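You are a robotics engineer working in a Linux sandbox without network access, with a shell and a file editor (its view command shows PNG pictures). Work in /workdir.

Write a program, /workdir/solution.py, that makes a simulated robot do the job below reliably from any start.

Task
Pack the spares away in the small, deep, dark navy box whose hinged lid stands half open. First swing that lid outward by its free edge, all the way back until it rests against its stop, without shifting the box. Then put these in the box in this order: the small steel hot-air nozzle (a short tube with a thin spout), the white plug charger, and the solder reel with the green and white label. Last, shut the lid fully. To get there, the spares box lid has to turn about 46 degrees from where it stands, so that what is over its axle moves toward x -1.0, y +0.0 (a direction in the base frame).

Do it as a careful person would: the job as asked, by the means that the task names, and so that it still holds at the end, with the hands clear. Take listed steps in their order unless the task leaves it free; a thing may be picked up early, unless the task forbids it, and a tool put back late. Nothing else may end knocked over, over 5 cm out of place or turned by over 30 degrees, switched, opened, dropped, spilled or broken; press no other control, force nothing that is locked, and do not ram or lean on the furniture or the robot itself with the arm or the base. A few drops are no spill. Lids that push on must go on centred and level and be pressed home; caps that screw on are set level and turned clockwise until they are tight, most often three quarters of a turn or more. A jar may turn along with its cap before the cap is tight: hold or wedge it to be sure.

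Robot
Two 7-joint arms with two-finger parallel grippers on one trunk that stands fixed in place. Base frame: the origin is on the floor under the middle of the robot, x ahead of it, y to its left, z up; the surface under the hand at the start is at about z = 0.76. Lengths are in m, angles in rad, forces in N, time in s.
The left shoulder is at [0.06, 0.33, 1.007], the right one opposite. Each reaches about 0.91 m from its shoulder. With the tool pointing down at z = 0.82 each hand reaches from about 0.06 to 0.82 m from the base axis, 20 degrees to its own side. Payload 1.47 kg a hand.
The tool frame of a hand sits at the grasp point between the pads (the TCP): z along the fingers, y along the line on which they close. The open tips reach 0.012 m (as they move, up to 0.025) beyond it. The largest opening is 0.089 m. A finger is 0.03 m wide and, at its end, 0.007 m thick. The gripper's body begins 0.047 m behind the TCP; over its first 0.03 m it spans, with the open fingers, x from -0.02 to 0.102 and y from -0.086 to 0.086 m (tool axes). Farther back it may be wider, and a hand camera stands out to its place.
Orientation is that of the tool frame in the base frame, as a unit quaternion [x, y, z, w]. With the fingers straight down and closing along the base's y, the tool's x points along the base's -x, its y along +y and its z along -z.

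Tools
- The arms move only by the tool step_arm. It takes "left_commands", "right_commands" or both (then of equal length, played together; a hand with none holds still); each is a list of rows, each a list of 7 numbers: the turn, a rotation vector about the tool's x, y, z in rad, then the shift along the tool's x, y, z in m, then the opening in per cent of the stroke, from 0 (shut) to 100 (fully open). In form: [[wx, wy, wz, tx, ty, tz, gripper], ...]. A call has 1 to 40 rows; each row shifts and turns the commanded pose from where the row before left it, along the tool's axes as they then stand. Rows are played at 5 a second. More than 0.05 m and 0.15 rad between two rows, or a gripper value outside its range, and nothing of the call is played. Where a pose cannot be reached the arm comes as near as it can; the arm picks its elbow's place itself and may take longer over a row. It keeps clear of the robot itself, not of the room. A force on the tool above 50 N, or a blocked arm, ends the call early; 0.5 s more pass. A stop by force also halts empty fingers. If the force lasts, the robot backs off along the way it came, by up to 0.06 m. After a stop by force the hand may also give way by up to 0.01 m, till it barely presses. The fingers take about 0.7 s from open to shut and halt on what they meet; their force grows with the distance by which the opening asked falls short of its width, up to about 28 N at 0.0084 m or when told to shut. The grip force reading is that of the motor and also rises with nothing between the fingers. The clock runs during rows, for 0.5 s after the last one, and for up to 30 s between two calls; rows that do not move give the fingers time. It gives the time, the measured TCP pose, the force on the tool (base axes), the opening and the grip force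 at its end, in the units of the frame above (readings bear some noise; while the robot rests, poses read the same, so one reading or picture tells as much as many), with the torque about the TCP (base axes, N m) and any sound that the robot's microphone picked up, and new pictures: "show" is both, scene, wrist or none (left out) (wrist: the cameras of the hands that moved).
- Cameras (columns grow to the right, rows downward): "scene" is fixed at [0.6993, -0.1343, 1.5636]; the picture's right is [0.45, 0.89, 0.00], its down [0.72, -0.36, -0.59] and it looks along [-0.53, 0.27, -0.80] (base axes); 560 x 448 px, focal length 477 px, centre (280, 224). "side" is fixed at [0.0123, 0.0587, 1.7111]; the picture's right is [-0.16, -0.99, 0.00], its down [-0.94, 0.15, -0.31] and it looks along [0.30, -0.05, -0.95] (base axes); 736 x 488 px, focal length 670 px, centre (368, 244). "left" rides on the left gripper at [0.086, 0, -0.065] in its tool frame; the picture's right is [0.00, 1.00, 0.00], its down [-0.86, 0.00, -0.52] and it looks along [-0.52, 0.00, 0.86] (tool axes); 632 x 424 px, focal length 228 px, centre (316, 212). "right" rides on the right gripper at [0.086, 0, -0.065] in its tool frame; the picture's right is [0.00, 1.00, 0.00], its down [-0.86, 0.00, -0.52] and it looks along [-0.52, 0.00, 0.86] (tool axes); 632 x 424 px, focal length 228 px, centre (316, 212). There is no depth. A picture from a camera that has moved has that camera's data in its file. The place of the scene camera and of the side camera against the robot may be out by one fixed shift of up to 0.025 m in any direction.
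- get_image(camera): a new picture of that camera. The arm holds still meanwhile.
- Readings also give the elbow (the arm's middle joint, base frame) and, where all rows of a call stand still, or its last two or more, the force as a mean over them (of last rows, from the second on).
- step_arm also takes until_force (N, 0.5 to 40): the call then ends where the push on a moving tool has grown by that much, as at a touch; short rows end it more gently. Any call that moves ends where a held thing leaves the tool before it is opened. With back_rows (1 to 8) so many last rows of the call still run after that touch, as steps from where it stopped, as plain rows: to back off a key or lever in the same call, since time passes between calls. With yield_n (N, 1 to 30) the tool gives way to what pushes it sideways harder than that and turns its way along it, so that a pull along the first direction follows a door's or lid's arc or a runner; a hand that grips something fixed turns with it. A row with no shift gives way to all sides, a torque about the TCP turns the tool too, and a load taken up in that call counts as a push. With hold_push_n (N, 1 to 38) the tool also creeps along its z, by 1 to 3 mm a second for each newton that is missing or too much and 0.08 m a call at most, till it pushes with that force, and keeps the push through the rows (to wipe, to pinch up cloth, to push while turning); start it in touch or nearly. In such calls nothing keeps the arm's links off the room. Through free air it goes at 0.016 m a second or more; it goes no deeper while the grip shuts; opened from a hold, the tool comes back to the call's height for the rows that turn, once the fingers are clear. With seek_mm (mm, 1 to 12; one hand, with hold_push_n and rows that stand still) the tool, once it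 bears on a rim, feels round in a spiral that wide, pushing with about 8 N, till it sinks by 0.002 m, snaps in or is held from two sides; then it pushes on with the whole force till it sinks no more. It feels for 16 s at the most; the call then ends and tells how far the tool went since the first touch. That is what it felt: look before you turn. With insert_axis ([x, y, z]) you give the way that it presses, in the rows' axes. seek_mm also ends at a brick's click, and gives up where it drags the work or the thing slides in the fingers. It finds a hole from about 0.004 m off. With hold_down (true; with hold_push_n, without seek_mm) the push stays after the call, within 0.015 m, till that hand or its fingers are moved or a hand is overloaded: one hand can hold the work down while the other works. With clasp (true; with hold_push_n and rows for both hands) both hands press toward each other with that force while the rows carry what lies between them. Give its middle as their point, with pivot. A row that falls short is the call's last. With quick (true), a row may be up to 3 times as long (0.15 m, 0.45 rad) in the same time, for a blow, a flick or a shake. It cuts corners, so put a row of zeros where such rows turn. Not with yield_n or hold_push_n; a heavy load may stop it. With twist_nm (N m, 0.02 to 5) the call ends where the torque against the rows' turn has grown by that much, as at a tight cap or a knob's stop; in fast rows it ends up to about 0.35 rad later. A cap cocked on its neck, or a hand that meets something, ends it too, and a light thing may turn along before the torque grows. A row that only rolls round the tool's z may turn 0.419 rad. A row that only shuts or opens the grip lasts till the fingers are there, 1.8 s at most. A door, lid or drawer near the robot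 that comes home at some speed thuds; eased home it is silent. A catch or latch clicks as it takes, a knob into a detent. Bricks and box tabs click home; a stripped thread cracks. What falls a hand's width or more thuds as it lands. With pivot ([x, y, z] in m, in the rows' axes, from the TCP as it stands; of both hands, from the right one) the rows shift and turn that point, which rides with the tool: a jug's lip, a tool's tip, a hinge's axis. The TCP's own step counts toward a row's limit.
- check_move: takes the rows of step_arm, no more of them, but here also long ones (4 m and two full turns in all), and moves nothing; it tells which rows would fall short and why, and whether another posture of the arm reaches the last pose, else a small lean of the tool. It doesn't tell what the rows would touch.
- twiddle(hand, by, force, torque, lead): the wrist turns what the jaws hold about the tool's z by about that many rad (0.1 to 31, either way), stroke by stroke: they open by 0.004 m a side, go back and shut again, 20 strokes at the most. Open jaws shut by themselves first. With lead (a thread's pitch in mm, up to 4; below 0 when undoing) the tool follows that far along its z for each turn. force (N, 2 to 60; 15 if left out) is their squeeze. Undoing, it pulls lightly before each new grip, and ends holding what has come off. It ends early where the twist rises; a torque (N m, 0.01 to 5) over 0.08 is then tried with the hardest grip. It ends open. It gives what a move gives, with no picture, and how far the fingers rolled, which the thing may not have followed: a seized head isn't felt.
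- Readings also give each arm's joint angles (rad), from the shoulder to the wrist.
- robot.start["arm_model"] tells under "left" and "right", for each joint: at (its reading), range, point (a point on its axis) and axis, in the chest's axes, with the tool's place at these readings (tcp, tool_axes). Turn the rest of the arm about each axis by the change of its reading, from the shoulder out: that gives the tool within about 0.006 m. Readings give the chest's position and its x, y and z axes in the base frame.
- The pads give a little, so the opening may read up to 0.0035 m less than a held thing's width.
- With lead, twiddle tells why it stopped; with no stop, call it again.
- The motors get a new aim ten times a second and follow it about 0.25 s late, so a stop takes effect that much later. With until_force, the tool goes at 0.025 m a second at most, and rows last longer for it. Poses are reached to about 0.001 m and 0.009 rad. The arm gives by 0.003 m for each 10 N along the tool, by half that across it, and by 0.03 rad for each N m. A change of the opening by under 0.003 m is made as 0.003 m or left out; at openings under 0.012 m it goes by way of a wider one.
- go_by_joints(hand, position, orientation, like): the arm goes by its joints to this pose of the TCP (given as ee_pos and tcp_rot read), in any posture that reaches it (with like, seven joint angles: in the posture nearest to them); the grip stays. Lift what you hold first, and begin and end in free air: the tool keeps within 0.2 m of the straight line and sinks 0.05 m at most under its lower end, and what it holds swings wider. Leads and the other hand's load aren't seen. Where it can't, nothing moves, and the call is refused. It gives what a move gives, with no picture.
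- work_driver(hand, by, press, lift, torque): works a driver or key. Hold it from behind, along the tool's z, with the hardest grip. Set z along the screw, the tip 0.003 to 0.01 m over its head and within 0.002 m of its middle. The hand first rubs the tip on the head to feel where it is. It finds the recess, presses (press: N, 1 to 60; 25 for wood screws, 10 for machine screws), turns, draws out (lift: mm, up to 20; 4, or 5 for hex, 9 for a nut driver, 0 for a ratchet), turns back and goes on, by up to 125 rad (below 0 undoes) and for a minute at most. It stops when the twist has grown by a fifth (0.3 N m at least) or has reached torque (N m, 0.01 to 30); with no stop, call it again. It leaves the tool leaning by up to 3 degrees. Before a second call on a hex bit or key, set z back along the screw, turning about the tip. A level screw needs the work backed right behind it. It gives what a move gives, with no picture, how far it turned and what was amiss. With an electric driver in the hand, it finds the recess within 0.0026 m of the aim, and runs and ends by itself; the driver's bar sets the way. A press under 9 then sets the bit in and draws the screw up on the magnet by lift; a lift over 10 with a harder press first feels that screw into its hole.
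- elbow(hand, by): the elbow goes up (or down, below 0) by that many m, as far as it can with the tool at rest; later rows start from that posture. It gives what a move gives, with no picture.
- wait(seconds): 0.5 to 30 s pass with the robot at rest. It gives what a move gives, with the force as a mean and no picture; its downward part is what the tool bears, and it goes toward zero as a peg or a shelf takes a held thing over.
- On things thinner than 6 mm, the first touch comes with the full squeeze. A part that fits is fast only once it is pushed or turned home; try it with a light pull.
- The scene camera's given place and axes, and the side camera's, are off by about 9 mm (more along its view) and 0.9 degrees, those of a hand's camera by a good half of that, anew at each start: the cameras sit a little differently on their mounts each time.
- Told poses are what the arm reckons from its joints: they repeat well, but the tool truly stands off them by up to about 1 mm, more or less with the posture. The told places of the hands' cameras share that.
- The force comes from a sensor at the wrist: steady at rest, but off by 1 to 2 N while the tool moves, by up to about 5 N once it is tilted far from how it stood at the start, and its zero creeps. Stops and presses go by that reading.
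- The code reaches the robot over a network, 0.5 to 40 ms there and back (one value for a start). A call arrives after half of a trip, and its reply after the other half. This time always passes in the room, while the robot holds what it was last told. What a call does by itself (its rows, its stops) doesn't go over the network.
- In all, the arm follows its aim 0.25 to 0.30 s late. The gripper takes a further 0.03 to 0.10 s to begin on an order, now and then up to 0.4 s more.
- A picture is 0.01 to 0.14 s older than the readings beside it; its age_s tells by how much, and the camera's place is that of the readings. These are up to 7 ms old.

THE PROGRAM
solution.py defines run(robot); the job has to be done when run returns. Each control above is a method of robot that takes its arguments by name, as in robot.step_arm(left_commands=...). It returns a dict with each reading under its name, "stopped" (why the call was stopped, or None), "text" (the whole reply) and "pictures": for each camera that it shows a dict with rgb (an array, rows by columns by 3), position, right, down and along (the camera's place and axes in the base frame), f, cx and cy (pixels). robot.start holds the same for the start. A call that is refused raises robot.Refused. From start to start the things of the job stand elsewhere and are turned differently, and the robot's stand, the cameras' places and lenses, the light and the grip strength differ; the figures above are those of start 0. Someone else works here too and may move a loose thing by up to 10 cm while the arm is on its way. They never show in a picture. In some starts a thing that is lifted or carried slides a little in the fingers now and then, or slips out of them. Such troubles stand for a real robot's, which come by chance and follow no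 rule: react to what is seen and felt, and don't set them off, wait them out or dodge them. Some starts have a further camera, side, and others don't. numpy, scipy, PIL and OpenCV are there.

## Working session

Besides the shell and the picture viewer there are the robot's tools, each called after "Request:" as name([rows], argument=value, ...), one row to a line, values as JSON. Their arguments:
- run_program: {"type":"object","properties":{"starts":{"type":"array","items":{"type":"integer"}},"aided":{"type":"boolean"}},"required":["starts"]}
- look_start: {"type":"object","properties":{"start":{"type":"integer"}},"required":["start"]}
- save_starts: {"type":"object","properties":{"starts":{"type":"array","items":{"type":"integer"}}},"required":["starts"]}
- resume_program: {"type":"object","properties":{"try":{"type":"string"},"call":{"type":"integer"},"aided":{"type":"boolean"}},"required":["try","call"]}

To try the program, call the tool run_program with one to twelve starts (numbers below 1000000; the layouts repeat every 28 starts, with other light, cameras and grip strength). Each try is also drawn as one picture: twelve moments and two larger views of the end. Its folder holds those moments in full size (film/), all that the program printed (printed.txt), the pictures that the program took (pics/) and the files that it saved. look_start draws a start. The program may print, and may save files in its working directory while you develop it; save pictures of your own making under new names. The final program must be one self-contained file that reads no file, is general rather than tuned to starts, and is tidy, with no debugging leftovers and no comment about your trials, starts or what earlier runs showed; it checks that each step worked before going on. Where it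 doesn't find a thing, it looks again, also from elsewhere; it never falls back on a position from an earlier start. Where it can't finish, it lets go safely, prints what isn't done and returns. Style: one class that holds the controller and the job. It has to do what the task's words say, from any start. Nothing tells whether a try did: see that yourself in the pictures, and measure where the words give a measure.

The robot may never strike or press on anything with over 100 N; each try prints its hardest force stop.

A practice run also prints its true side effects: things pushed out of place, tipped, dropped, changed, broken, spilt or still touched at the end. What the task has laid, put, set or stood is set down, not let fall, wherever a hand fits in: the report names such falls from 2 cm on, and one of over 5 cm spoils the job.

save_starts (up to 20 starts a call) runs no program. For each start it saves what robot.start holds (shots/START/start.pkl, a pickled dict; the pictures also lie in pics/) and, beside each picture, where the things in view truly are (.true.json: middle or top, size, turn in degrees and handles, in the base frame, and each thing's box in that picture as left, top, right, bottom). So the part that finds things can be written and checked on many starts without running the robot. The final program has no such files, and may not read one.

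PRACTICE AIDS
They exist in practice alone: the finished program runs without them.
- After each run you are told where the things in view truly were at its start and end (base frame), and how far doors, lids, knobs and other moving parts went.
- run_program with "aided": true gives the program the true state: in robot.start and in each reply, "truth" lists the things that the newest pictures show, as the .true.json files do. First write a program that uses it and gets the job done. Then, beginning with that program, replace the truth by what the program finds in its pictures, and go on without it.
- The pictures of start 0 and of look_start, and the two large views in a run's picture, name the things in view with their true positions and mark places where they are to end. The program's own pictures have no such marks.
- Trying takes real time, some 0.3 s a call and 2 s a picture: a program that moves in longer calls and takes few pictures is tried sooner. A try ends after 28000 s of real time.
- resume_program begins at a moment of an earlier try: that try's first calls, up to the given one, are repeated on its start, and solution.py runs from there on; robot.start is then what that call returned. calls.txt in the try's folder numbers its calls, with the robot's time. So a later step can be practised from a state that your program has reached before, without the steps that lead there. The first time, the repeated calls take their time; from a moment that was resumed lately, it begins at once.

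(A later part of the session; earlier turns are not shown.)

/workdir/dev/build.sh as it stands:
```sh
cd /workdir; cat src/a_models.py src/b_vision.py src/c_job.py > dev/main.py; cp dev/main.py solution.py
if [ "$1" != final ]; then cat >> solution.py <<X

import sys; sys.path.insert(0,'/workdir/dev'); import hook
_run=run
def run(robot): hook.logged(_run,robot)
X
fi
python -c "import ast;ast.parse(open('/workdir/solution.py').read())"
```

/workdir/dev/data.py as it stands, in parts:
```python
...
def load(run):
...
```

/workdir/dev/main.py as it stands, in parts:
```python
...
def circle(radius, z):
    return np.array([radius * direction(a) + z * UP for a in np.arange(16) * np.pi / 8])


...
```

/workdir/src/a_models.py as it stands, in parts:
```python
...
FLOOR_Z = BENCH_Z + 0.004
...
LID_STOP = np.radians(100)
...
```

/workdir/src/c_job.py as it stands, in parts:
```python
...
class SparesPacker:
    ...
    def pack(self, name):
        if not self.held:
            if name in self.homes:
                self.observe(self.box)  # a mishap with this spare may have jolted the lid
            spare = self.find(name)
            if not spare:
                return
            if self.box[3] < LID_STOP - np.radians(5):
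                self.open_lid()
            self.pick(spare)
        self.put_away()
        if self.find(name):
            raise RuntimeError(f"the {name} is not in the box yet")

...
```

```bash
cd /workdir; python - <<'E'
p='src/c_job.py'
s=open(p).read()
old="""            if not spare:
                return
            if self.box[3] < LID_STOP - np.radians(5):"""
new="""            if not spare:  # it has got into the box by itself, so the next ones must mind it there
                self.spares[name].position = np.r_[self.packed[name][:2], FLOOR_Z]
                return
            if self.box[3] < LID_STOP - np.radians(5):"""
assert s.count(old)==1
open(p,'w').write(s.replace(old,new))
E
sh dev/build.sh final; awk 'length>100' solution.py | wc -l; md5sum solution.py; cp -r src bak/src_047; cp solution.py bak/solution_047.py
grep -n "import\|open(\|print(" solution.py; sed -n 1,100p src/a_models.py
```

```text
0
541fdf0566a9fd458445199f5e3fce14  solution.py
8:import contextlib
9:import itertools
10:from types import SimpleNamespace
12:import cv2
13:import numpy as np
14:from scipy import ndimage
15:from scipy.optimize import least_squares
16:from scipy.spatial import ConvexHull
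17:from scipy.spatial.transform import Rotation
866:            print("Done:", steps.pop(0)[0])
871:            print("NOT DONE:", ", ".join(name for name, _ in steps))
879:                print(f"Setback ({name}): {setback}")
1306:        print(f"The {name} does not show in the box, but left the hand over it and is nowhere else")
"""Pack the hot-air nozzle, the plug charger and the solder reel into the navy spares box.

Everything is found with the two hand cameras. Their mounts are first calibrated against the
grain of the bench; then the outlines of simple solid models are fitted to the pictures. The
box is too light to be felt, so each move near it is planned for clearance beforehand and
checked by sight afterwards. Lengths are in m, angles in rad and forces in N.
"""
import contextlib
import itertools
from types import SimpleNamespace

import cv2
import numpy as np
from scipy import ndimage
from scipy.optimize import least_squares
from scipy.spatial import ConvexHull
from scipy.spatial.transform import Rotation

SIDE = {"left": 1, "right": -1}
UP = np.array([0.0, 0.0, 1.0])
STROKE = 0.089
STRAIGHT_ELBOW = 0.4    # the least bend to leave in an elbow
EASY_REACH = 0.637      # from shoulder to wrist, with the elbow still well bent
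WRIST_BACK = 0.247      # from the TCP back to the wrist
CAMERA_EDGE = (0.102, 0, -0.047)  # the hand's outermost point, in the tool frame

BENCH_Z = 0.76
TABLE_Z = 0.748         # the lower top next to the bench
BENCH_AREA = (0.14, 0.88, -0.42, 0.38)
FLOOR_Z = BENCH_Z + 0.004
RIM_Z = BENCH_Z + 0.074
CLEAR_Z = 0.96          # from here on the hand goes by a planned line
LOOK_Z = 1.03           # above all things

INNER_HALF = np.array([0.047, 0.0525])
LID_THICKNESS = 0.0065
TAB_RADIUS = 0.108
LID_STOP = np.radians(100)
LID_GUESSES = np.radians([3, 30, 54, 78, 100])

ATTEMPTS = 10
SURE = 0.65             # the score from which a spare counts as recognised
RELEASE = 0.0045        # how far the jaws open to let go
SLIDE = 0.018           # how far a spare may slide down in the fingers
LEAN_DOWN = np.radians(-30)  # a fallen spare is gripped leaning so ...
LEAN_UP = np.radians(45)     # ... and set down leaning so, which stands it up
SURVEY_POSES = np.array([[0.31, 0.14, 1.10, 3.1, 0, 0], [0.45, -0.08, 1.08, -1.6, 0.15, 0],
                         [0.55, 0.08, 1.08, 0.3, 0.3, 0]])


# ---------------------------------------------------------------- solids
# A solid is convex and given by its corners: a lower ring followed by an upper one.

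def rotation(vector):
    return Rotation.from_rotvec(vector).as_matrix()


def wrap(angle):
    return (angle + np.pi) % (2 * np.pi) - np.pi


def direction(heading):
    return np.array([np.cos(heading), np.sin(heading), 0.0])


def apart(a, b):
    """The distance between two places as seen from above."""
    return np.hypot(a[0] - b[0], a[1] - b[1])


def tool_axes(yaw, pitch=0.0, roll=0.0):
    """Fingers down with the camera toward yaw; a positive pitch lifts the camera."""
    return Rotation.from_euler("ZYX", [yaw, -pitch, np.pi + roll]).as_matrix()


def grid(area, cell, z):
    x, y = np.meshgrid(np.arange(*area[:2], cell), np.arange(*area[2:], cell), indexing="ij")
    return np.dstack([x, y, np.full_like(x, z)])


def square(point, half):
    return point[0] - half, point[0] + half + 1e-6, point[1] - half, point[1] + half + 1e-6


def oblong(x0, x1, half, z, chamfer=0.002):
    side = [(x0, half - chamfer), (x0 + chamfer, half), (x1 - chamfer, half), (x1, half - chamfer)]
    return np.array([(x, y, z) for x, y in side] + [(x, -y, z) for x, y in side[::-1]])


def circle(radius, z):
    return np.array([radius * direction(a) + z * UP for a in np.arange(16) * np.pi / 8])


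def slab(x0, x1, half, z0, z1, chamfer=0.002):
    return np.r_[oblong(x0, x1, half, z0, chamfer), oblong(x0, x1, half, z1, chamfer)]


def cylinder(radius, z0, z1):
    return np.r_[circle(radius, z0), circle(radius, z1)]
```

Request:
run_program(starts=[107,108,109,110,111,112,113,114,115,116,117,118])

```text
start 107: the program ran to its end; ended at 289 s after 170 calls; force stops 0; side effects: none; picture: runs/047_start107/film.png
truly, at the start (base frame, m): spares box lid middle [0.234, 0.031, 0.877], turned to 53.8 degrees (shut 0.0, open 100.0); spare hot-air nozzle middle [0.441, 0.145, 0.777], turned 53.0 degrees; navy spares box middle [0.234, 0.008, 0.797], turned 1.0 degrees; plug charger middle [0.388, 0.201, 0.772], turned -17.0 degrees; solder reel middle [0.44, -0.04, 0.772], turned 161.0 degrees; soldering station plug middle [0.54, -0.192, 0.91], turned 0.0 degrees; soldering station cord middle [0.521, -0.229, 0.795]
truly, at the end (base frame, m): spares box lid middle [0.235, 0.01, 0.838], turned to -0.0 degrees (shut 0.0, open 100.0); spare hot-air nozzle middle [0.271, -0.004, 0.781], turned -172.0 degrees; navy spares box middle [0.235, 0.011, 0.797], turned 1.0 degrees; plug charger middle [0.225, 0.02, 0.776], turned 131.0 degrees; solder reel middle [0.233, 0.011, 0.8], turned -168.0 degrees; soldering station middle [0.516, -0.355, 0.802], turned 90.0 degrees; brass wool tip cleaner middle [0.5, -0.455, 0.778], turned 90.0 degrees; soldering station plug middle [0.54, -0.192, 0.91], turned 0.0 degrees; soldering iron middle [0.478, -0.689, 0.793], turned 90.0 degrees; soldering iron cord middle [0.567, -0.579, 0.769]; soldering iron rest middle [0.478, -0.7, 0.781], turned 90.0 degrees
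truly, parts that move: spares box lid turns from 0 (shut) to 100 (open) degrees: 53.8 at the start, -0 to 100 on the way, -0 at the end; tool case lid turns from 0 (shut) to 105 (open) degrees: -0 at the start, -0 to -0 on the way, -0 at the end; side cutters arm turns from 0 (shut) to 26 (open) degrees: -0 at the start, -0 to -0 on the way, -0 at the end; syringe plunger slides from 0 (shut) to 45 (open) mm: 0 at the start, 0 to 0 on the way, 0 at the end; iron power switch turns from -12 (shut) to 12 (open) degrees: -12 at the start, -12 to -12 on the way, -12 at the end; iron temperature knob turns from 0 (shut) to 270 (open) degrees: 0 at the start, 0 to 0 on the way, 0 at the end
Done: find the box
Done: open the lid
Done: pack the nozzle
Setback (pack the charger): the box seemed to have moved
Done: pack the charger
Done: pack the reel
Done: shut the lid

start 108: the program ran to its end; ended at 240 s after 146 calls; force stops 0; side effects: none; picture: runs/047_start108/film.png
truly, at the start (base frame, m): spares box lid middle [0.45, 0.051, 0.877], turned to 53.8 degrees (shut 0.0, open 100.0); spare hot-air nozzle middle [0.542, 0.164, 0.777], turned -137.0 degrees; navy spares box middle [0.473, 0.049, 0.797], turned 86.0 degrees; plug charger middle [0.326, 0.14, 0.772], turned 95.0 degrees; solder reel middle [0.369, -0.2, 0.772], turned 6.0 degrees; soldering station plug middle [0.64, -0.292, 0.91], turned 0.0 degrees
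truly, at the end (base frame, m): spares box lid middle [0.473, 0.05, 0.838], turned to -0.0 degrees (shut 0.0, open 100.0); spare hot-air nozzle middle [0.484, 0.014, 0.781], turned -154.0 degrees; navy spares box middle [0.473, 0.05, 0.797], turned 86.0 degrees; plug charger middle [0.463, 0.06, 0.776], turned 136.0 degrees; solder reel middle [0.472, 0.051, 0.8], turned 32.0 degrees; soldering station plug middle [0.64, -0.292, 0.91], turned 0.0 degrees; soldering station middle [0.616, -0.455, 0.802], turned 90.0 degrees; brass wool tip cleaner middle [0.6, -0.555, 0.778], turned 90.0 degrees
truly, parts that move: spares box lid turns from 0 (shut) to 100 (open) degrees: 53.8 at the start, -0 to 100 on the way, -0 at the end; tool case lid turns from 0 (shut) to 105 (open) degrees: -0 at the start, -0 to -0 on the way, -0 at the end; iron power switch turns from -12 (shut) to 12 (open) degrees: -12 at the start, -12 to -12 on the way, -12 at the end; iron temperature knob turns from 0 (shut) to 270 (open) degrees: 0 at the start, 0 to 0 on the way, 0 at the end
Done: find the box
Done: open the lid
Done: pack the nozzle
Done: pack the charger
Done: pack the reel
Done: shut the lid

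start 109: the program ran to its end; ended at 308 s after 176 calls; force stops 0; side effects: none; picture: runs/047_start109/film.png
truly, at the start (base frame, m): spares box lid middle [0.406, -0.02, 0.877], turned to 53.8 degrees (shut 0.0, open 100.0); spare hot-air nozzle middle [0.436, 0.195, 0.777], turned -6.0 degrees; navy spares box middle [0.417, -0.04, 0.797], turned 29.0 degrees; plug charger middle [0.501, 0.146, 0.772], turned -96.0 degrees; solder reel middle [0.496, -0.15, 0.772], turned -168.0 degrees; soldering station plug middle [0.64, -0.242, 0.91], turned 0.0 degrees; orange keypad flex middle [0.636, 0.159, 0.753], turned 162.0 degrees; opened phone housing middle [0.64, 0.18, 0.753], turned 170.0 degrees
truly, at the end (base frame, m): spares box lid middle [0.418, -0.038, 0.838], turned to -0.0 degrees (shut 0.0, open 100.0); spare hot-air nozzle middle [0.456, -0.033, 0.781], turned 148.0 degrees; navy spares box middle [0.418, -0.037, 0.797], turned 29.0 degrees; plug charger middle [0.405, -0.033, 0.776], turned 158.0 degrees; solder reel middle [0.417, -0.036, 0.8], turned -145.0 degrees; soldering station middle [0.616, -0.405, 0.802], turned 90.0 degrees; brass wool tip cleaner middle [0.6, -0.505, 0.778], turned 90.0 degrees; soldering station plug middle [0.64, -0.242, 0.91], turned 0.0 degrees
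truly, parts that move: spares box lid turns from 0 (shut) to 100 (open) degrees: 53.8 at the start, -0 to 100 on the way, -0 at the end; iron power switch turns from -12 (shut) to 12 (open) degrees: -12 at the start, -12 to -12 on the way, -12 at the end; tool case lid turns from 0 (shut) to 105 (open) degrees: -0 at the start, -0 to -0 on the way, -0 at the end; iron temperature knob turns from 0 (shut) to 270 (open) degrees: 0 at the start, 0 to 0 on the way, 0 at the end
Done: find the box
Done: open the lid
Setback (pack the nozzle): the nozzle slipped out of the fingers
Done: pack the nozzle
Done: pack the charger
Done: pack the reel
Done: shut the lid

start 110: the program ran to its end; ended at 336 s after 206 calls; force stops 0; side effects: none; picture: runs/047_start110/film.png
truly, at the start (base frame, m): spares box lid middle [0.436, -0.085, 0.877], turned to 53.8 degrees (shut 0.0, open 100.0); spare hot-air nozzle middle [0.456, 0.068, 0.777], turned 18.0 degrees; navy spares box middle [0.445, -0.064, 0.797], turned 157.0 degrees; plug charger middle [0.396, 0.059, 0.772], turned -111.0 degrees; solder reel middle [0.256, 0.011, 0.772], turned -143.0 degrees; soldering station plug middle [0.59, -0.242, 0.91], turned 0.0 degrees; orange keypad flex middle [0.586, 0.158, 0.753], turned 162.0 degrees; opened phone housing middle [0.59, 0.18, 0.753], turned 170.0 degrees; soldering station cord middle [0.571, -0.279, 0.795]
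truly, at the end (base frame, m): spares box lid middle [0.446, -0.063, 0.838], turned to -0.0 degrees (shut 0.0, open 100.0); spare hot-air nozzle middle [0.419, -0.036, 0.781], turned -4.0 degrees; navy spares box middle [0.446, -0.063, 0.797], turned 157.0 degrees; plug charger middle [0.452, -0.076, 0.776], turned -73.0 degrees; solder reel middle [0.448, -0.063, 0.8], turned -166.0 degrees; soldering station middle [0.566, -0.405, 0.802], turned 90.0 degrees; soldering station plug middle [0.59, -0.242, 0.91], turned 0.0 degrees; brass wool tip cleaner middle [0.55, -0.505, 0.778], turned 90.0 degrees; soldering station cord middle [0.571, -0.279, 0.795]
truly, parts that move: spares box lid turns from 0 (shut) to 100 (open) degrees: 53.8 at the start, -0 to 100 on the way, -0 at the end; tool case lid turns from 0 (shut) to 105 (open) degrees: -0 at the start, -0 to -0 on the way, -0 at the end; iron power switch turns from -12 (shut) to 12 (open) degrees: -12 at the start, -12 to -12 on the way, -12 at the end
Done: find the box
Done: open the lid
Setback (pack the nozzle): the nozzle seemed to have moved
Done: pack the nozzle
Setback (pack the charger): the charger slipped out of the fingers
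Done: pack the charger
Done: pack the reel
Done: shut the lid

start 111: the program ran to its end; ended at 556 s after 297 calls; force stops 0; side effects: none; picture: runs/047_start111/film.png
truly, at the start (base frame, m): spares box lid middle [0.484, -0.098, 0.877], turned to 53.8 degrees (shut 0.0, open 100.0); spare hot-air nozzle middle [0.298, -0.042, 0.777], turned -164.0 degrees; navy spares box middle [0.477, -0.12, 0.797], turned -17.0 degrees; plug charger middle [0.409, -0.019, 0.772], turned -176.0 degrees; solder reel middle [0.302, -0.232, 0.772], turned -18.0 degrees; soldering station plug middle [0.64, -0.292, 0.91], turned 0.0 degrees; orange keypad flex middle [0.636, 0.109, 0.753], turned 162.0 degrees; soldering station cord middle [0.621, -0.329, 0.795]; opened phone housing middle [0.64, 0.13, 0.753], turned 170.0 degrees; soldering station middle [0.616, -0.455, 0.802], turned 90.0 degrees
truly, at the end (base frame, m): spares box lid middle [0.48, -0.118, 0.838], turned to -0.0 degrees (shut 0.0, open 100.0); spare hot-air nozzle middle [0.442, -0.118, 0.781], turned 108.0 degrees; navy spares box middle [0.48, -0.118, 0.797], turned -16.0 degrees; plug charger middle [0.478, -0.124, 0.776], turned -140.0 degrees; solder reel middle [0.482, -0.118, 0.8], turned -19.0 degrees; soldering station middle [0.616, -0.455, 0.802], turned 90.0 degrees
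truly, parts that move: spares box lid turns from 0 (shut) to 100 (open) degrees: 53.8 at the start, -0 to 100 on the way, -0 at the end; tool case lid turns from 0 (shut) to 105 (open) degrees: -0 at the start, -0 to -0 on the way, -0 at the end; iron power switch turns from -12 (shut) to 12 (open) degrees: -12 at the start, -12 to -12 on the way, -12 at the end; side cutters arm turns from 0 (shut) to 26 (open) degrees: -0 at the start, -0 to -0 on the way, -0 at the end
Done: find the box
Done: open the lid
Setback (pack the nozzle): the nozzle slipped out of the fingers
Setback (pack the nozzle): the nozzle is not in the box yet
Setback (pack the nozzle): the nozzle is not in the box yet
Setback (pack the nozzle): the nozzle seemed to have moved
Done: pack the nozzle
Done: pack the charger
Done: pack the reel
Done: shut the lid

start 112: the program ran to its end; ended at 254 s after 147 calls; force stops 0; side effects: none; picture: runs/047_start112/film.png
truly, at the start (base frame, m): spares box lid middle [0.316, 0.06, 0.877], turned to 53.8 degrees (shut 0.0, open 100.0); spare hot-air nozzle middle [0.286, 0.167, 0.777], turned -42.0 degrees; navy spares box middle [0.339, 0.061, 0.797], turned 93.0 degrees; plug charger middle [0.214, 0.018, 0.772], turned 109.0 degrees; solder reel middle [0.404, -0.162, 0.772], turned 137.0 degrees; soldering station plug middle [0.54, -0.242, 0.91], turned 0.0 degrees; soldering station cord middle [0.521, -0.279, 0.795]; orange keypad flex middle [0.536, 0.159, 0.753], turned 162.0 degrees; opened phone housing middle [0.54, 0.18, 0.753], turned 170.0 degrees; soldering station middle [0.516, -0.405, 0.802], turned 90.0 degrees
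truly, at the end (base frame, m): spares box lid middle [0.341, 0.06, 0.838], turned to -0.0 degrees (shut 0.0, open 100.0); spare hot-air nozzle middle [0.356, 0.026, 0.781], turned -85.0 degrees; navy spares box middle [0.34, 0.06, 0.797], turned 92.0 degrees; plug charger middle [0.331, 0.067, 0.776], turned 142.0 degrees; solder reel middle [0.34, 0.06, 0.8], turned 171.0 degrees; soldering station middle [0.516, -0.405, 0.802], turned 90.0 degrees; soldering station plug middle [0.54, -0.242, 0.91], turned 0.0 degrees; brass wool tip cleaner middle [0.5, -0.505, 0.778], turned 90.0 degrees; soldering station cord middle [0.521, -0.279, 0.795]; soldering iron cord middle [0.567, -0.629, 0.769]
truly, parts that move: spares box lid turns from 0 (shut) to 100 (open) degrees: 53.8 at the start, -0 to 100 on the way, -0 at the end; tool case lid turns from 0 (shut) to 105 (open) degrees: -0 at the start, -0 to -0 on the way, -0 at the end; side cutters arm turns from 0 (shut) to 26 (open) degrees: -0 at the start, -0 to -0 on the way, -0 at the end; iron power switch turns from -12 (shut) to 12 (open) degrees: -12 at the start, -12 to -12 on the way, -12 at the end; iron temperature knob turns from 0 (shut) to 270 (open) degrees: 0 at the start, 0 to 0 on the way, 0 at the end
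Done: find the box
Done: open the lid
Done: pack the nozzle
Done: pack the charger
Done: pack the reel
Done: shut the lid

start 113: the program ran to its end; ended at 247 s after 144 calls; force stops 0; side effects: none; picture: runs/047_start113/film.png
truly, at the start (base frame, m): spares box lid middle [0.371, 0.04, 0.877], turned to 53.8 degrees (shut 0.0, open 100.0); spare hot-air nozzle middle [0.431, 0.119, 0.777], turned 12.0 degrees; navy spares box middle [0.376, 0.018, 0.797], turned 12.0 degrees; plug charger middle [0.358, 0.126, 0.772], turned -141.0 degrees; solder reel middle [0.342, -0.085, 0.772], turned -112.0 degrees; soldering station plug middle [0.64, -0.242, 0.91], turned 0.0 degrees; orange keypad flex middle [0.636, 0.158, 0.753], turned 162.0 degrees; opened phone housing middle [0.64, 0.18, 0.753], turned 170.0 degrees; soldering station cord middle [0.621, -0.279, 0.795]
truly, at the end (base frame, m): spares box lid middle [0.377, 0.017, 0.838], turned to -0.0 degrees (shut 0.0, open 100.0); spare hot-air nozzle middle [0.402, -0.008, 0.781], turned 171.0 degrees; navy spares box middle [0.377, 0.018, 0.797], turned 12.0 degrees; plug charger middle [0.359, 0.029, 0.776], turned 143.0 degrees; solder reel middle [0.368, 0.021, 0.8], turned -124.0 degrees; soldering station middle [0.616, -0.405, 0.802], turned 90.0 degrees; soldering station plug middle [0.64, -0.242, 0.91], turned 0.0 degrees
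truly, parts that move: spares box lid turns from 0 (shut) to 100 (open) degrees: 53.8 at the start, -0 to 100 on the way, -0 at the end; tool case lid turns from 0 (shut) to 105 (open) degrees: -0 at the start, -0 to -0 on the way, -0 at the end; iron power switch turns from -12 (shut) to 12 (open) degrees: -12 at the start, -12 to -12 on the way, -12 at the end
Done: find the box
Done: open the lid
Done: pack the nozzle
Done: pack the charger
Done: pack the reel
Done: shut the lid

start 114: the program ran to its end; ended at 246 s after 146 calls; force stops 0; side effects: none; picture: runs/047_start114/film.png
truly, at the start (base frame, m): spares box lid middle [0.437, -0.004, 0.877], turned to 53.8 degrees (shut 0.0, open 100.0); spare hot-air nozzle middle [0.423, 0.221, 0.777], turned 100.0 degrees; navy spares box middle [0.425, -0.023, 0.797], turned -32.0 degrees; plug charger middle [0.419, 0.132, 0.772], turned 116.0 degrees; solder reel middle [0.253, -0.06, 0.772], turned 41.0 degrees; soldering station plug middle [0.59, -0.242, 0.91], turned 0.0 degrees; orange keypad flex middle [0.586, 0.158, 0.753], turned 162.0 degrees; opened phone housing middle [0.59, 0.18, 0.753], turned 170.0 degrees; soldering station cord middle [0.571, -0.279, 0.795]
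truly, at the end (base frame, m): spares box lid middle [0.427, -0.024, 0.838], turned to -0.0 degrees (shut 0.0, open 100.0); spare hot-air nozzle middle [0.389, -0.015, 0.781], turned 83.0 degrees; navy spares box middle [0.427, -0.024, 0.797], turned -31.0 degrees; plug charger middle [0.423, -0.028, 0.776], turned -158.0 degrees; solder reel middle [0.431, -0.025, 0.8], turned 57.0 degrees; soldering station middle [0.566, -0.405, 0.802], turned 90.0 degrees; brass wool tip cleaner middle [0.55, -0.505, 0.778], turned 90.0 degrees; soldering station cord middle [0.571, -0.279, 0.795]
truly, parts that move: spares box lid turns from 0 (shut) to 100 (open) degrees: 53.8 at the start, -0 to 100 on the way, -0 at the end; tool case lid turns from 0 (shut) to 105 (open) degrees: -0 at the start, -0 to -0 on the way, -0 at the end; iron power switch turns from -12 (shut) to 12 (open) degrees: -12 at the start, -12 to -12 on the way, -12 at the end; side cutters arm turns from 0 (shut) to 26 (open) degrees: -0 at the start, -0 to -0 on the way, -0 at the end; iron temperature knob turns from 0 (shut) to 270 (open) degrees: 0 at the start, 0 to 0 on the way, 0 at the end
Done: find the box
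Done: open the lid
Done: pack the nozzle
Done: pack the charger
Done: pack the reel
Done: shut the lid

start 115: the program ran to its end; ended at 1054 s after 511 calls; force stops 0; side effects: nozzle spare was dropped, not set down; spare hot-air nozzle was let fall 7 cm into its place; picture: runs/047_start115/film.png
truly, at the start (base frame, m): spares box lid middle [0.481, -0.033, 0.877], turned to 53.8 degrees (shut 0.0, open 100.0); spare hot-air nozzle middle [0.58, -0.002, 0.777], turned -79.0 degrees; navy spares box middle [0.459, -0.039, 0.797], turned -74.0 degrees; plug charger middle [0.42, 0.067, 0.772], turned -180.0 degrees; solder reel middle [0.348, -0.168, 0.772], turned -166.0 degrees; soldering station plug middle [0.64, -0.292, 0.91], turned 0.0 degrees
truly, at the end (base frame, m): spares box lid middle [0.519, -0.022, 0.884], turned to 99.9 degrees (shut 0.0, open 100.0); spare hot-air nozzle middle [0.653, 0.049, 0.765], turned -171.0 degrees; navy spares box middle [0.459, -0.039, 0.797], turned -74.0 degrees; plug charger middle [0.42, 0.067, 0.772], turned -180.0 degrees; solder reel middle [0.348, -0.168, 0.772], turned -166.0 degrees; soldering station plug middle [0.64, -0.292, 0.91], turned 0.0 degrees; soldering station middle [0.616, -0.455, 0.802], turned 90.0 degrees; brass wool tip cleaner middle [0.6, -0.555, 0.778], turned 90.0 degrees
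truly, parts that move: spares box lid turns from 0 (shut) to 100 (open) degrees: 53.8 at the start, 53.8 to 99.9 on the way, 99.9 at the end; tool case lid turns from 0 (shut) to 105 (open) degrees: -0 at the start, -0 to -0 on the way, -0 at the end; iron power switch turns from -12 (shut) to 12 (open) degrees: -12 at the start, -12 to -12 on the way, -12 at the end
Done: find the box
Done: open the lid
Setback (pack the nozzle): the nozzle slipped out of the fingers
Setback (pack the nozzle): the nozzle is not in the box yet
Setback (pack the nozzle): the nozzle slipped out of the fingers
Setback (pack the nozzle): the nozzle is not to be seen
Setback (pack the nozzle): the nozzle is not to be seen
Setback (pack the nozzle): the nozzle is not to be seen
Setback (pack the nozzle): the nozzle is not to be seen
Setback (pack the nozzle): the nozzle is not to be seen
Setback (pack the nozzle): the nozzle is not to be seen
Setback (pack the nozzle): the nozzle is not to be seen
NOT DONE: pack the nozzle, pack the charger, pack the reel, shut the lid

start 116: the program ran to its end; ended at 295 s after 174 calls; force stops 0; side effects: none; picture: runs/047_start116/film.png
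truly, at the start (base frame, m): spares box lid middle [0.503, 0.142, 0.877], turned to 53.8 degrees (shut 0.0, open 100.0); spare hot-air nozzle middle [0.351, 0.245, 0.777], turned 138.0 degrees; navy spares box middle [0.525, 0.135, 0.797], turned 72.0 degrees; plug charger middle [0.424, 0.192, 0.772], turned 80.0 degrees; solder reel middle [0.384, -0.08, 0.772], turned 93.0 degrees; soldering station plug middle [0.64, -0.242, 0.91], turned 0.0 degrees; opened phone housing middle [0.64, 0.18, 0.753], turned 170.0 degrees; soldering station cord middle [0.621, -0.279, 0.795]
truly, at the end (base frame, m): spares box lid middle [0.527, 0.134, 0.838], turned to -0.0 degrees (shut 0.0, open 100.0); spare hot-air nozzle middle [0.551, 0.164, 0.781], turned 136.0 degrees; navy spares box middle [0.527, 0.135, 0.797], turned 72.0 degrees; plug charger middle [0.515, 0.126, 0.776], turned -158.0 degrees; solder reel middle [0.525, 0.13, 0.8], turned 113.0 degrees; soldering station middle [0.616, -0.405, 0.802], turned 90.0 degrees; brass wool tip cleaner middle [0.6, -0.505, 0.778], turned 90.0 degrees; soldering station plug middle [0.64, -0.242, 0.91], turned 0.0 degrees
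truly, parts that move: spares box lid turns from 0 (shut) to 100 (open) degrees: 53.8 at the start, -0 to 100 on the way, -0 at the end; iron power switch turns from -12 (shut) to 12 (open) degrees: -12 at the start, -12 to -12 on the way, -12 at the end; tool case lid turns from 0 (shut) to 105 (open) degrees: -0 at the start, -0 to -0 on the way, -0 at the end
Done: find the box
Done: open the lid
Done: pack the nozzle
Done: pack the charger
Setback (pack the reel): the reel seemed to have moved
Done: pack the reel
Done: shut the lid

start 117: the program ran to its end; ended at 289 s after 171 calls; force stops 0; side effects: none; picture: runs/047_start117/film.png
truly, at the start (base frame, m): spares box lid middle [0.347, -0.02, 0.877], turned to 53.8 degrees (shut 0.0, open 100.0); spare hot-air nozzle middle [0.447, 0.081, 0.777], turned -115.0 degrees; navy spares box middle [0.339, 0.001, 0.797], turned -160.0 degrees; plug charger middle [0.328, 0.217, 0.772], turned 134.0 degrees; solder reel middle [0.501, -0.104, 0.772], turned 76.0 degrees; soldering station plug middle [0.59, -0.242, 0.91], turned 0.0 degrees; soldering station cord middle [0.571, -0.279, 0.795]; soldering station middle [0.566, -0.405, 0.802], turned 90.0 degrees
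truly, at the end (base frame, m): spares box lid middle [0.34, 0.001, 0.838], turned to -0.0 degrees (shut 0.0, open 100.0); spare hot-air nozzle middle [0.303, 0.001, 0.781], turned 70.0 degrees; navy spares box middle [0.34, 0.0, 0.797], turned -160.0 degrees; plug charger middle [0.352, -0.005, 0.776], turned -30.0 degrees; solder reel middle [0.341, 0.001, 0.8], turned 156.0 degrees; soldering station middle [0.566, -0.405, 0.802], turned 90.0 degrees; soldering station plug middle [0.59, -0.242, 0.91], turned 0.0 degrees; soldering station cord middle [0.571, -0.279, 0.795]
truly, parts that move: spares box lid turns from 0 (shut) to 100 (open) degrees: 53.8 at the start, -0 to 100 on the way, -0 at the end; tool case lid turns from 0 (shut) to 105 (open) degrees: -0 at the start, -0 to -0 on the way, -0 at the end; side cutters arm turns from 0 (shut) to 26 (open) degrees: -0 at the start, -0 to -0 on the way, -0 at the end; iron power switch turns from -12 (shut) to 12 (open) degrees: -12 at the start, -12 to -12 on the way, -12 at the end; iron temperature knob turns from 0 (shut) to 270 (open) degrees: 0 at the start, 0 to 0 on the way, 0 at the end
Done: find the box
Done: open the lid
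Done: pack the nozzle
Done: pack the charger
Setback (pack the reel): the reel seemed to have moved
Done: pack the reel
Done: shut the lid

start 118: the program ran to its end; ended at 335 s after 205 calls; force stops 0; side effects: none; picture: runs/047_start118/film.png
truly, at the start (base frame, m): spares box lid middle [0.384, -0.086, 0.877], turned to 53.8 degrees (shut 0.0, open 100.0); spare hot-air nozzle middle [0.28, 0.175, 0.777], turned 45.0 degrees; navy spares box middle [0.406, -0.083, 0.797], turned 98.0 degrees; plug charger middle [0.502, 0.167, 0.772], turned 157.0 degrees; solder reel middle [0.293, -0.015, 0.772], turned 142.0 degrees; soldering station plug middle [0.59, -0.242, 0.91], turned 0.0 degrees; orange keypad flex middle [0.586, 0.159, 0.753], turned 162.0 degrees; opened phone housing middle [0.59, 0.18, 0.753], turned 170.0 degrees; soldering station cord middle [0.571, -0.279, 0.795]
truly, at the end (base frame, m): spares box lid middle [0.407, -0.082, 0.838], turned to -0.0 degrees (shut 0.0, open 100.0); spare hot-air nozzle middle [0.425, -0.113, 0.781], turned 8.0 degrees; navy spares box middle [0.406, -0.082, 0.797], turned 98.0 degrees; plug charger middle [0.397, -0.074, 0.776], turned 148.0 degrees; solder reel middle [0.409, -0.081, 0.8], turned 97.0 degrees; soldering station middle [0.566, -0.405, 0.802], turned 90.0 degrees; soldering station plug middle [0.59, -0.242, 0.91], turned 0.0 degrees; brass wool tip cleaner middle [0.55, -0.505, 0.778], turned 90.0 degrees; iron power switch middle [0.626, -0.369, 0.812], turned to -12.0 degrees (shut -12.0, open 12.0); iron temperature knob middle [0.628, -0.429, 0.792], turned to 0.0 degrees (shut 0.0, open 270.0); soldering station cord middle [0.571, -0.279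, 0.795]
truly, parts that move: spares box lid turns from 0 (shut) to 100 (open) degrees: 53.8 at the start, -0 to 100 on the way, -0 at the end; iron power switch turns from -12 (shut) to 12 (open) degrees: -12 at the start, -12 to -12 on the way, -12 at the end; iron temperature knob turns from 0 (shut) to 270 (open) degrees: 0 at the start, 0 to 0 on the way, 0 at the end; tool case lid turns from 0 (shut) to 105 (open) degrees: -0 at the start, -0 to -0 on the way, -0 at the end; side cutters arm turns from 0 (shut) to 26 (open) degrees: -0 at the start, -0 to -0 on the way, -0 at the end
Done: find the box
Done: open the lid
Done: pack the nozzle
Setback (pack the charger): the charger seemed to have moved
Setback (pack the charger): the charger slipped out of the fingers
Done: pack the charger
Done: pack the reel
Done: shut the lid
```

View /workdir/runs/047_start115/film.png

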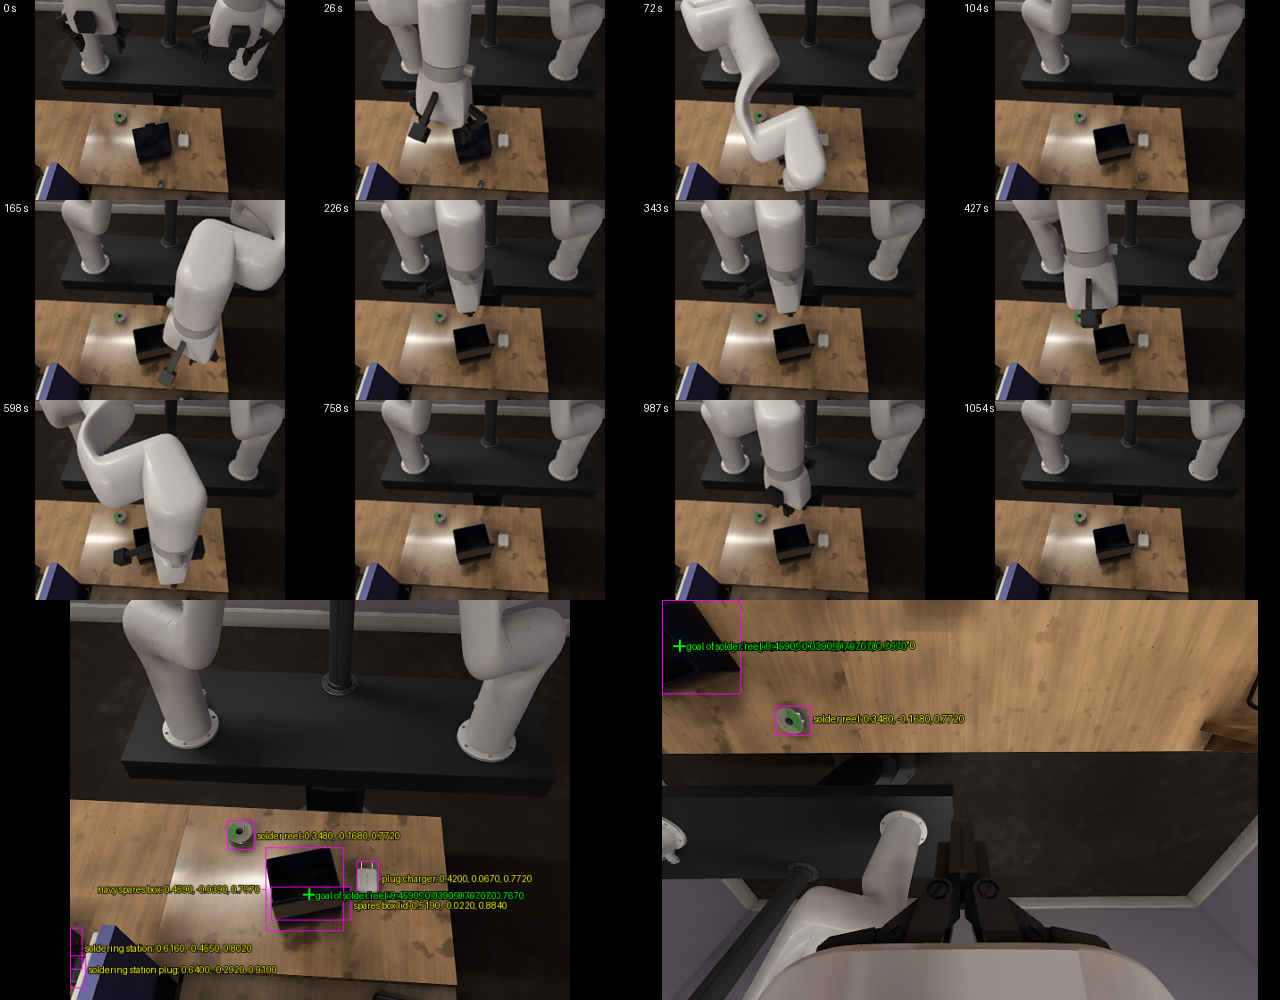

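```bash
cd /workdir; ls runs/047_start115; ls runs/047_start115/pics | grep png | wc -l; ls runs/047_start115/pics | grep png | head -70 | tr '\n' ' '; sed -n 1,175p runs/047_start115/calls.txt | cut -c1-70 | grep -v "wait\|get_image" | tail -70
```

```text
calls.txt
film
film.png
pics
printed.txt
solution.py
158
000_left.png 000_right.png 000_scene.png 000_side.png 005_left.png 008_left.png 012_left.png 017_right.png 020_right.png 024_right.png 029_right.png 037_right.png 041_right.png 044_right.png 049_right.png 053_right.png 063_right.png 067_right.png 070_right.png 075_left.png 079_left.png 082_left.png 087_left.png 090_left.png 107_left.png 111_left.png 114_left.png 118_left.png 121_left.png 124_left.png 130_right.png 133_right.png 145_right.png 148_right.png 151_right.png 156_left.png 159_left.png 162_left.png 166_left.png 169_left.png 172_left.png 176_left.png 179_left.png 182_left.png 186_right.png 190_right.png 193_right.png 197_right.png 200_right.png 203_right.png 207_right.png 210_right.png 213_right.png 217_right.png 220_right.png 223_right.png 227_right.png 230_right.png 233_right.png 238_left.png 241_left.png 244_left.png 248_right.png 251_right.png 255_right.png 258_right.png 261_right.png 265_right.png 268_right.png 271_right.png 28 52.1 s go_by_joints
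31 56.2 s go_by_joints
34 60.2 s go_by_joints
37 66.6 s go_by_joints
38 68.6 s step_arm
41 71.1 s step_arm
44 74.6 s step_arm
45 76.6 s step_arm
46 78.2 s step_arm
47 80.1 s step_arm
48 82.1 s step_arm
49 85.3 s go_by_joints
52 89.4 s go_by_joints
55 93.5 s go_by_joints
58 104.2 s go_by_joints
59 107.5 s go_by_joints
62 112.4 s go_by_joints
65 116.5 s go_by_joints
68 129.5 s go_by_joints
69 131.2 s step_arm
72 133.9 s step_arm
75 137.5 s step_arm
76 138.7 s step_arm
77 139.6 s step_arm
78 140.8 s step_arm
79 142.5 s step_arm
80 145.9 s step_arm
81 149.1 s step_arm
82 152.4 s step_arm
83 153.4 s step_arm
84 155.9 s step_arm
85 158.7 s step_arm
86 160.8 s go_by_joints
89 164.8 s go_by_joints
92 168.9 s go_by_joints
95 181.2 s go_by_joints
98 185.2 s go_by_joints
101 189.3 s go_by_joints
104 201.4 s go_by_joints
105 204.4 s go_by_joints
106 205.6 s step_arm
109 208.3 s step_arm
112 211.9 s step_arm
113 213.7 s step_arm
114 215.1 s step_arm
115 216.3 s step_arm
116 218.0 s step_arm
117 221.1 s step_arm
118 223.7 s step_arm
119 225.5 s go_by_joints
122 229.6 s go_by_joints
125 233.7 s go_by_joints
128 243.4 s go_by_joints
129 246.7 s go_by_joints
132 250.7 s go_by_joints
135 254.9 s go_by_joints
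138 267.6 s go_by_joints
141 271.6 s go_by_joints
144 275.7 s go_by_joints
147 288.7 s go_by_joints
150 292.4 s go_by_joints
153 296.2 s go_by_joints
156 300.1 s go_by_joints
157 302.8 s go_by_joints
160 306.6 s go_by_joints
163 310.4 s go_by_joints
166 323.1 s go_by_joints
169 327.1 s go_by_joints
172 331.2 s go_by_joints
175 343.3 s go_by_joints
```

```bash
cd /workdir; cat > dev/crop.py <<'E'
import sys, json, numpy as np, cv2
run=sys.argv[1]; P=np.array([float(v) for v in sys.argv[2].split(',')]); names=sys.argv[3:]
tiles=[]
for n in names:
    j=json.load(open(f'runs/{run}/pics/{n}.json')); im=cv2.imread(f'runs/{run}/pics/{n}.png')
    if not tiles: print(list(j.keys()))
    g=lambda *ks:[j[k] for k in ks if k in j][0]
    pos=np.array(g('position')); d=P-pos
    f=g('f','focal_px'); z=d@g('along'); u=g('cx')+f*(d@g('right'))/z; v=g('cy')+f*(d@g('down'))/z
    big=cv2.copyMakeBorder(im,400,400,400,400,cv2.BORDER_CONSTANT)
    u,v=int(np.clip(u,-300,900))+400,int(np.clip(v,-300,700))+400
    t=cv2.resize(big[v-50:v+50,u-50:u+50],None,fx=3,fy=3,interpolation=cv2.INTER_CUBIC)
    cv2.putText(t,n,(3,14),0,0.5,(0,255,255),1); cv2.circle(t,(150,150),45,(0,255,0),1); tiles.append(t)
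while len(tiles)%4: tiles.append(np.zeros_like(tiles[0]))
cv2.imwrite('dev/crop.png',np.vstack([np.hstack(tiles[i:i+4]) for i in range(0,len(tiles),4)]))
E
ls runs/047_start115/pics | grep json | head -8 | tr '\n' ' '; cat runs/047_start115/pics/156_left.json | head -c 600; echo
python dev/crop.py 047_start115 0.653,0.049,0.765 145_right 148_right 156_left 159_left 162_left 166_left 169_left 172_left 176_left 179_left 182_left 193_right
```

```text
000_left.json 000_right.json 000_scene.json 000_side.json 005_left.json 008_left.json 012_left.json 017_right.json {"position": [0.4867, 0.0429, 1.095], "right": [-0.6478, 0.7618, -0.0002], "down": [0.6535, 0.5557, 0.5138], "along": [0.3916, 0.3326, -0.8579], "f": 227.5, "cx": 316.0, "cy": 212.0, "age_s": 0.036}
['position', 'right', 'down', 'along', 'f', 'cx', 'cy', 'age_s']
```

View /workdir/dev/crop.png

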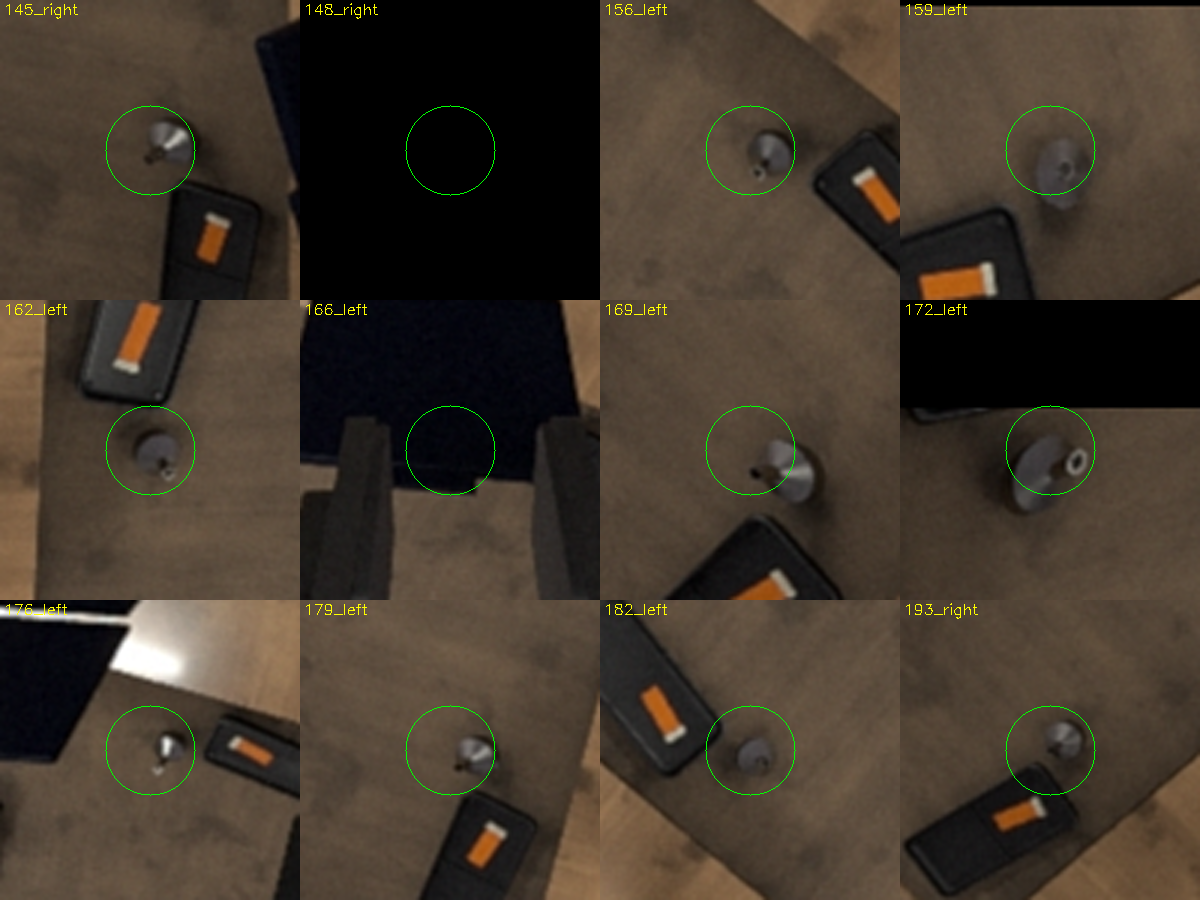

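View /workdir/runs/047_start115/pics/159_left.png

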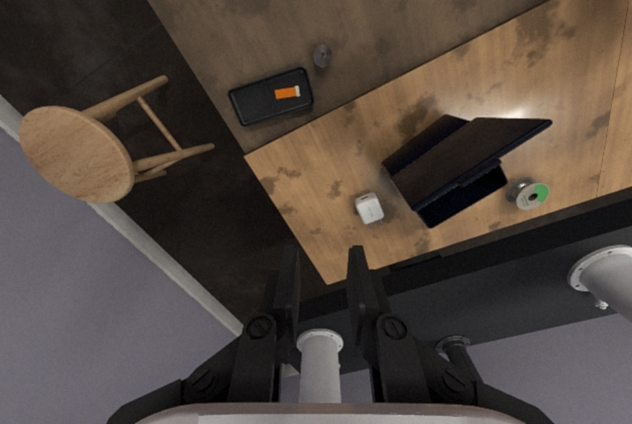

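```bash
cd /workdir; grep -n "def spare_masks" -B2 -A200 src/b_vision.py | sed -n 1,185p | cut -d- -f2- | cut -c1-110
```

```text
298:def spare_masks(views, box, inside):
    """What each view hides of the inside of the box, or else of the bench."""
    solids = box_solids(box)
    if inside:
        return [hand_mask(view) | cover(view, solids[1:]) | 1 - cover(view, [box_mouth(box)])
                for view in views]
    return [hand_mask(view) | cover(view, solids, 2) for view in views]


def turn_to_prongs(views, masks, spare):
    """The charger's heading, toward the end at which its prongs show as ridges."""
    across = grid((-0.0045, 0.0075, -0.0095, 0.01), 0.00095, 0)[:, ::10]
    lines = np.array([prong.mean(0) + across for prong in spare.rest.solids[1:]])
    evidence = []
    for heading in (spare.heading, spare.heading + np.pi):
        points = placed([lines], spare.position, heading)[0]
        values = np.array([gather(views, masks, colour, points) for colour in ("grey", "tone")])
        evidence.append(mean_seen(np.abs(np.diff(values, axis=-1)).min(-1).ravel()))
    return spare.heading + np.pi * np.argmax(evidence)


def face_middle(rest, heading):
    return rotation(heading * UP) @ np.r_[rest.face[0].mean(0)[:2], rest.level]


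def fit_spare(views, masks, guess):
    """The guess brought onto the pictures, with a score from 0 to 1 for outline and colour."""
    z, rest = guess.position[2], guess.rest
    steepness = np.array([(view.eye - guess.position)[2] / np.linalg.norm(view.eye - guess.position)
                          for view in views])
    best = np.argsort(-steepness)[:5]
    mirror = placed(rest.mirror, guess.position, guess.heading)
    views, masks = [views[k] for k in best], [masks[k] for k in best]
    (x, y, heading), tally = fit_outline(
        views, [mask | cover(view, mirror) for view, mask in zip(views, masks)],
        lambda p: placed(rest.face, [p[0], p[1], z], p[2]), spare_edges,
        [*guess.position[:2], guess.heading], [0.001, 0.001, 0.05], (7, 3, 3))
    spare = SimpleNamespace(name=guess.name, rest=rest, position=np.array([x, y, z]),
                            heading=heading if rest.period else guess.heading)
    top = spare.position + face_middle(rest, heading) + circle(0.6 * rest.size, 0)
    pale, white, green = (mean_seen(gather(views, masks, colour, top).ravel())
                          for colour in ("pale", "white", "green"))
    colour = {"nozzle": 1.4 * pale, "charger": white - 3 * green,
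              "reel": 1.2 * pale - white + 3 * green}[spare.name]
    telling = max(tally.total - tally.blind, 0.6 * tally.total, 12 * np.sqrt(len(views)))
    spare.score = np.clip(colour, 0, 1) * tally.agreeing / telling
    return spare


def overlap(views, masks, spare):
    """How well the spare's face covers what is pale at its place, from 0 to 1."""
    face, shares = placed(spare.rest.face, spare.position, spare.heading), []
    for view, mask in zip(views, masks):
        near = cover(view, face, 12) > mask
        pale, model = view.pale[near], cover(view, face)[near]
        shares.append((pale * model).sum() / (np.maximum(pale, model).sum() + 10))
    return np.median(shares)


def search_spare(views, masks, name, area, rest, z=BENCH_Z):
    """The best fit of a spare that lies so on a support at height z."""
    cell, fits = 0.002, []
    plane, size = grid(area, cell, z + rest.level), rest.size / cell
    values = gather(views, masks, "pale", plane)
    pale = mean_seen(values) * (np.isfinite(values).sum(0) >= min(2, len(views)))
    inner, outer = contrast(pale, pale, 0.8 * size, 1.3 * size, 1.3 * size + 3)
    _, wooden = contrast(pale, mean_seen(gather(views, masks, "wood", plane)) * (1 - pale),
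                         size, size + 3, size + 8)
    score = (inner - outer) * (ramp(wooden, 0.05, 0.25) if z == BENCH_Z else 1)
    peaks = np.flatnonzero(score == ndimage.maximum_filter(score, 15))
    for peak in peaks[np.argsort(-score.flat[peaks])][:4]:
        for heading in np.arange(0, max(rest.period, 0.1), np.pi / (8 if rest.fallen else 4)):
            position = plane.reshape(-1, 3)[peak] - face_middle(rest, heading)
            guess = SimpleNamespace(name=name, rest=rest, position=position, heading=heading)
            fits.append(fit_spare(views, masks, guess))
    return max(fits, key=lambda spare: spare.score)


def search_dropped(views, masks, name, area):
    """The best fit of a spare that may lie in any way, on the bench or on the table around it.

    Pictures hardly tell the two levels apart, so it is given as on the bench.
    """
    fits = [search_spare(views, masks, name, area, rest, z)
            for rest in RESTS[name] for z in (BENCH_Z, TABLE_Z)]
    for fit in fits:
        fit.score = 0.3 * fit.score + overlap(views, masks, fit)
        fit.position[2] = BENCH_Z
    return max(fits, key=lambda spare: spare.score)


def search_in_box(views, box, name):
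    """Where this spare shows in the box, if it does. Of the nozzle only the spout's rim glints."""
    colour, z, least_area = {"nozzle": ("glint", 0.034, 4e-6), "charger": ("pale", 0.024, 6e-4),
                             "reel": ("green", 0.044, 1e-4)}[name]
    plane = grid(square(box, 0.07), 0.001, FLOOR_Z + z)
    values = gather(views, spare_masks(views, box, True), colour, plane)
    shows = (values > 0.4).sum(0) >= 2
    return plane[shows].mean(0) if shows.sum() * 1e-6 > least_area else None


def panel_points(views, box):
    """Top points of the tall blue panel: the room that looks purple from all sides."""
    masks = spare_masks(views, box, False)
    room = np.array([grid(BENCH_AREA, 0.006, z) for z in np.arange(0.84, 0.97, 0.02)])
    purple = gather(views, masks, "purple", room)
    solid = (mean_seen(purple) > 0.7) & (np.isfinite(purple).sum(0) >= 3)
    standing = ndimage.binary_dilation(solid.sum(0) >= 3)
    top = np.where(solid, room[..., 2], 0).max(0)
    return np.c_[room[0][standing][:, :2], ndimage.maximum_filter(top, 7)[standing] + 0.01]
```

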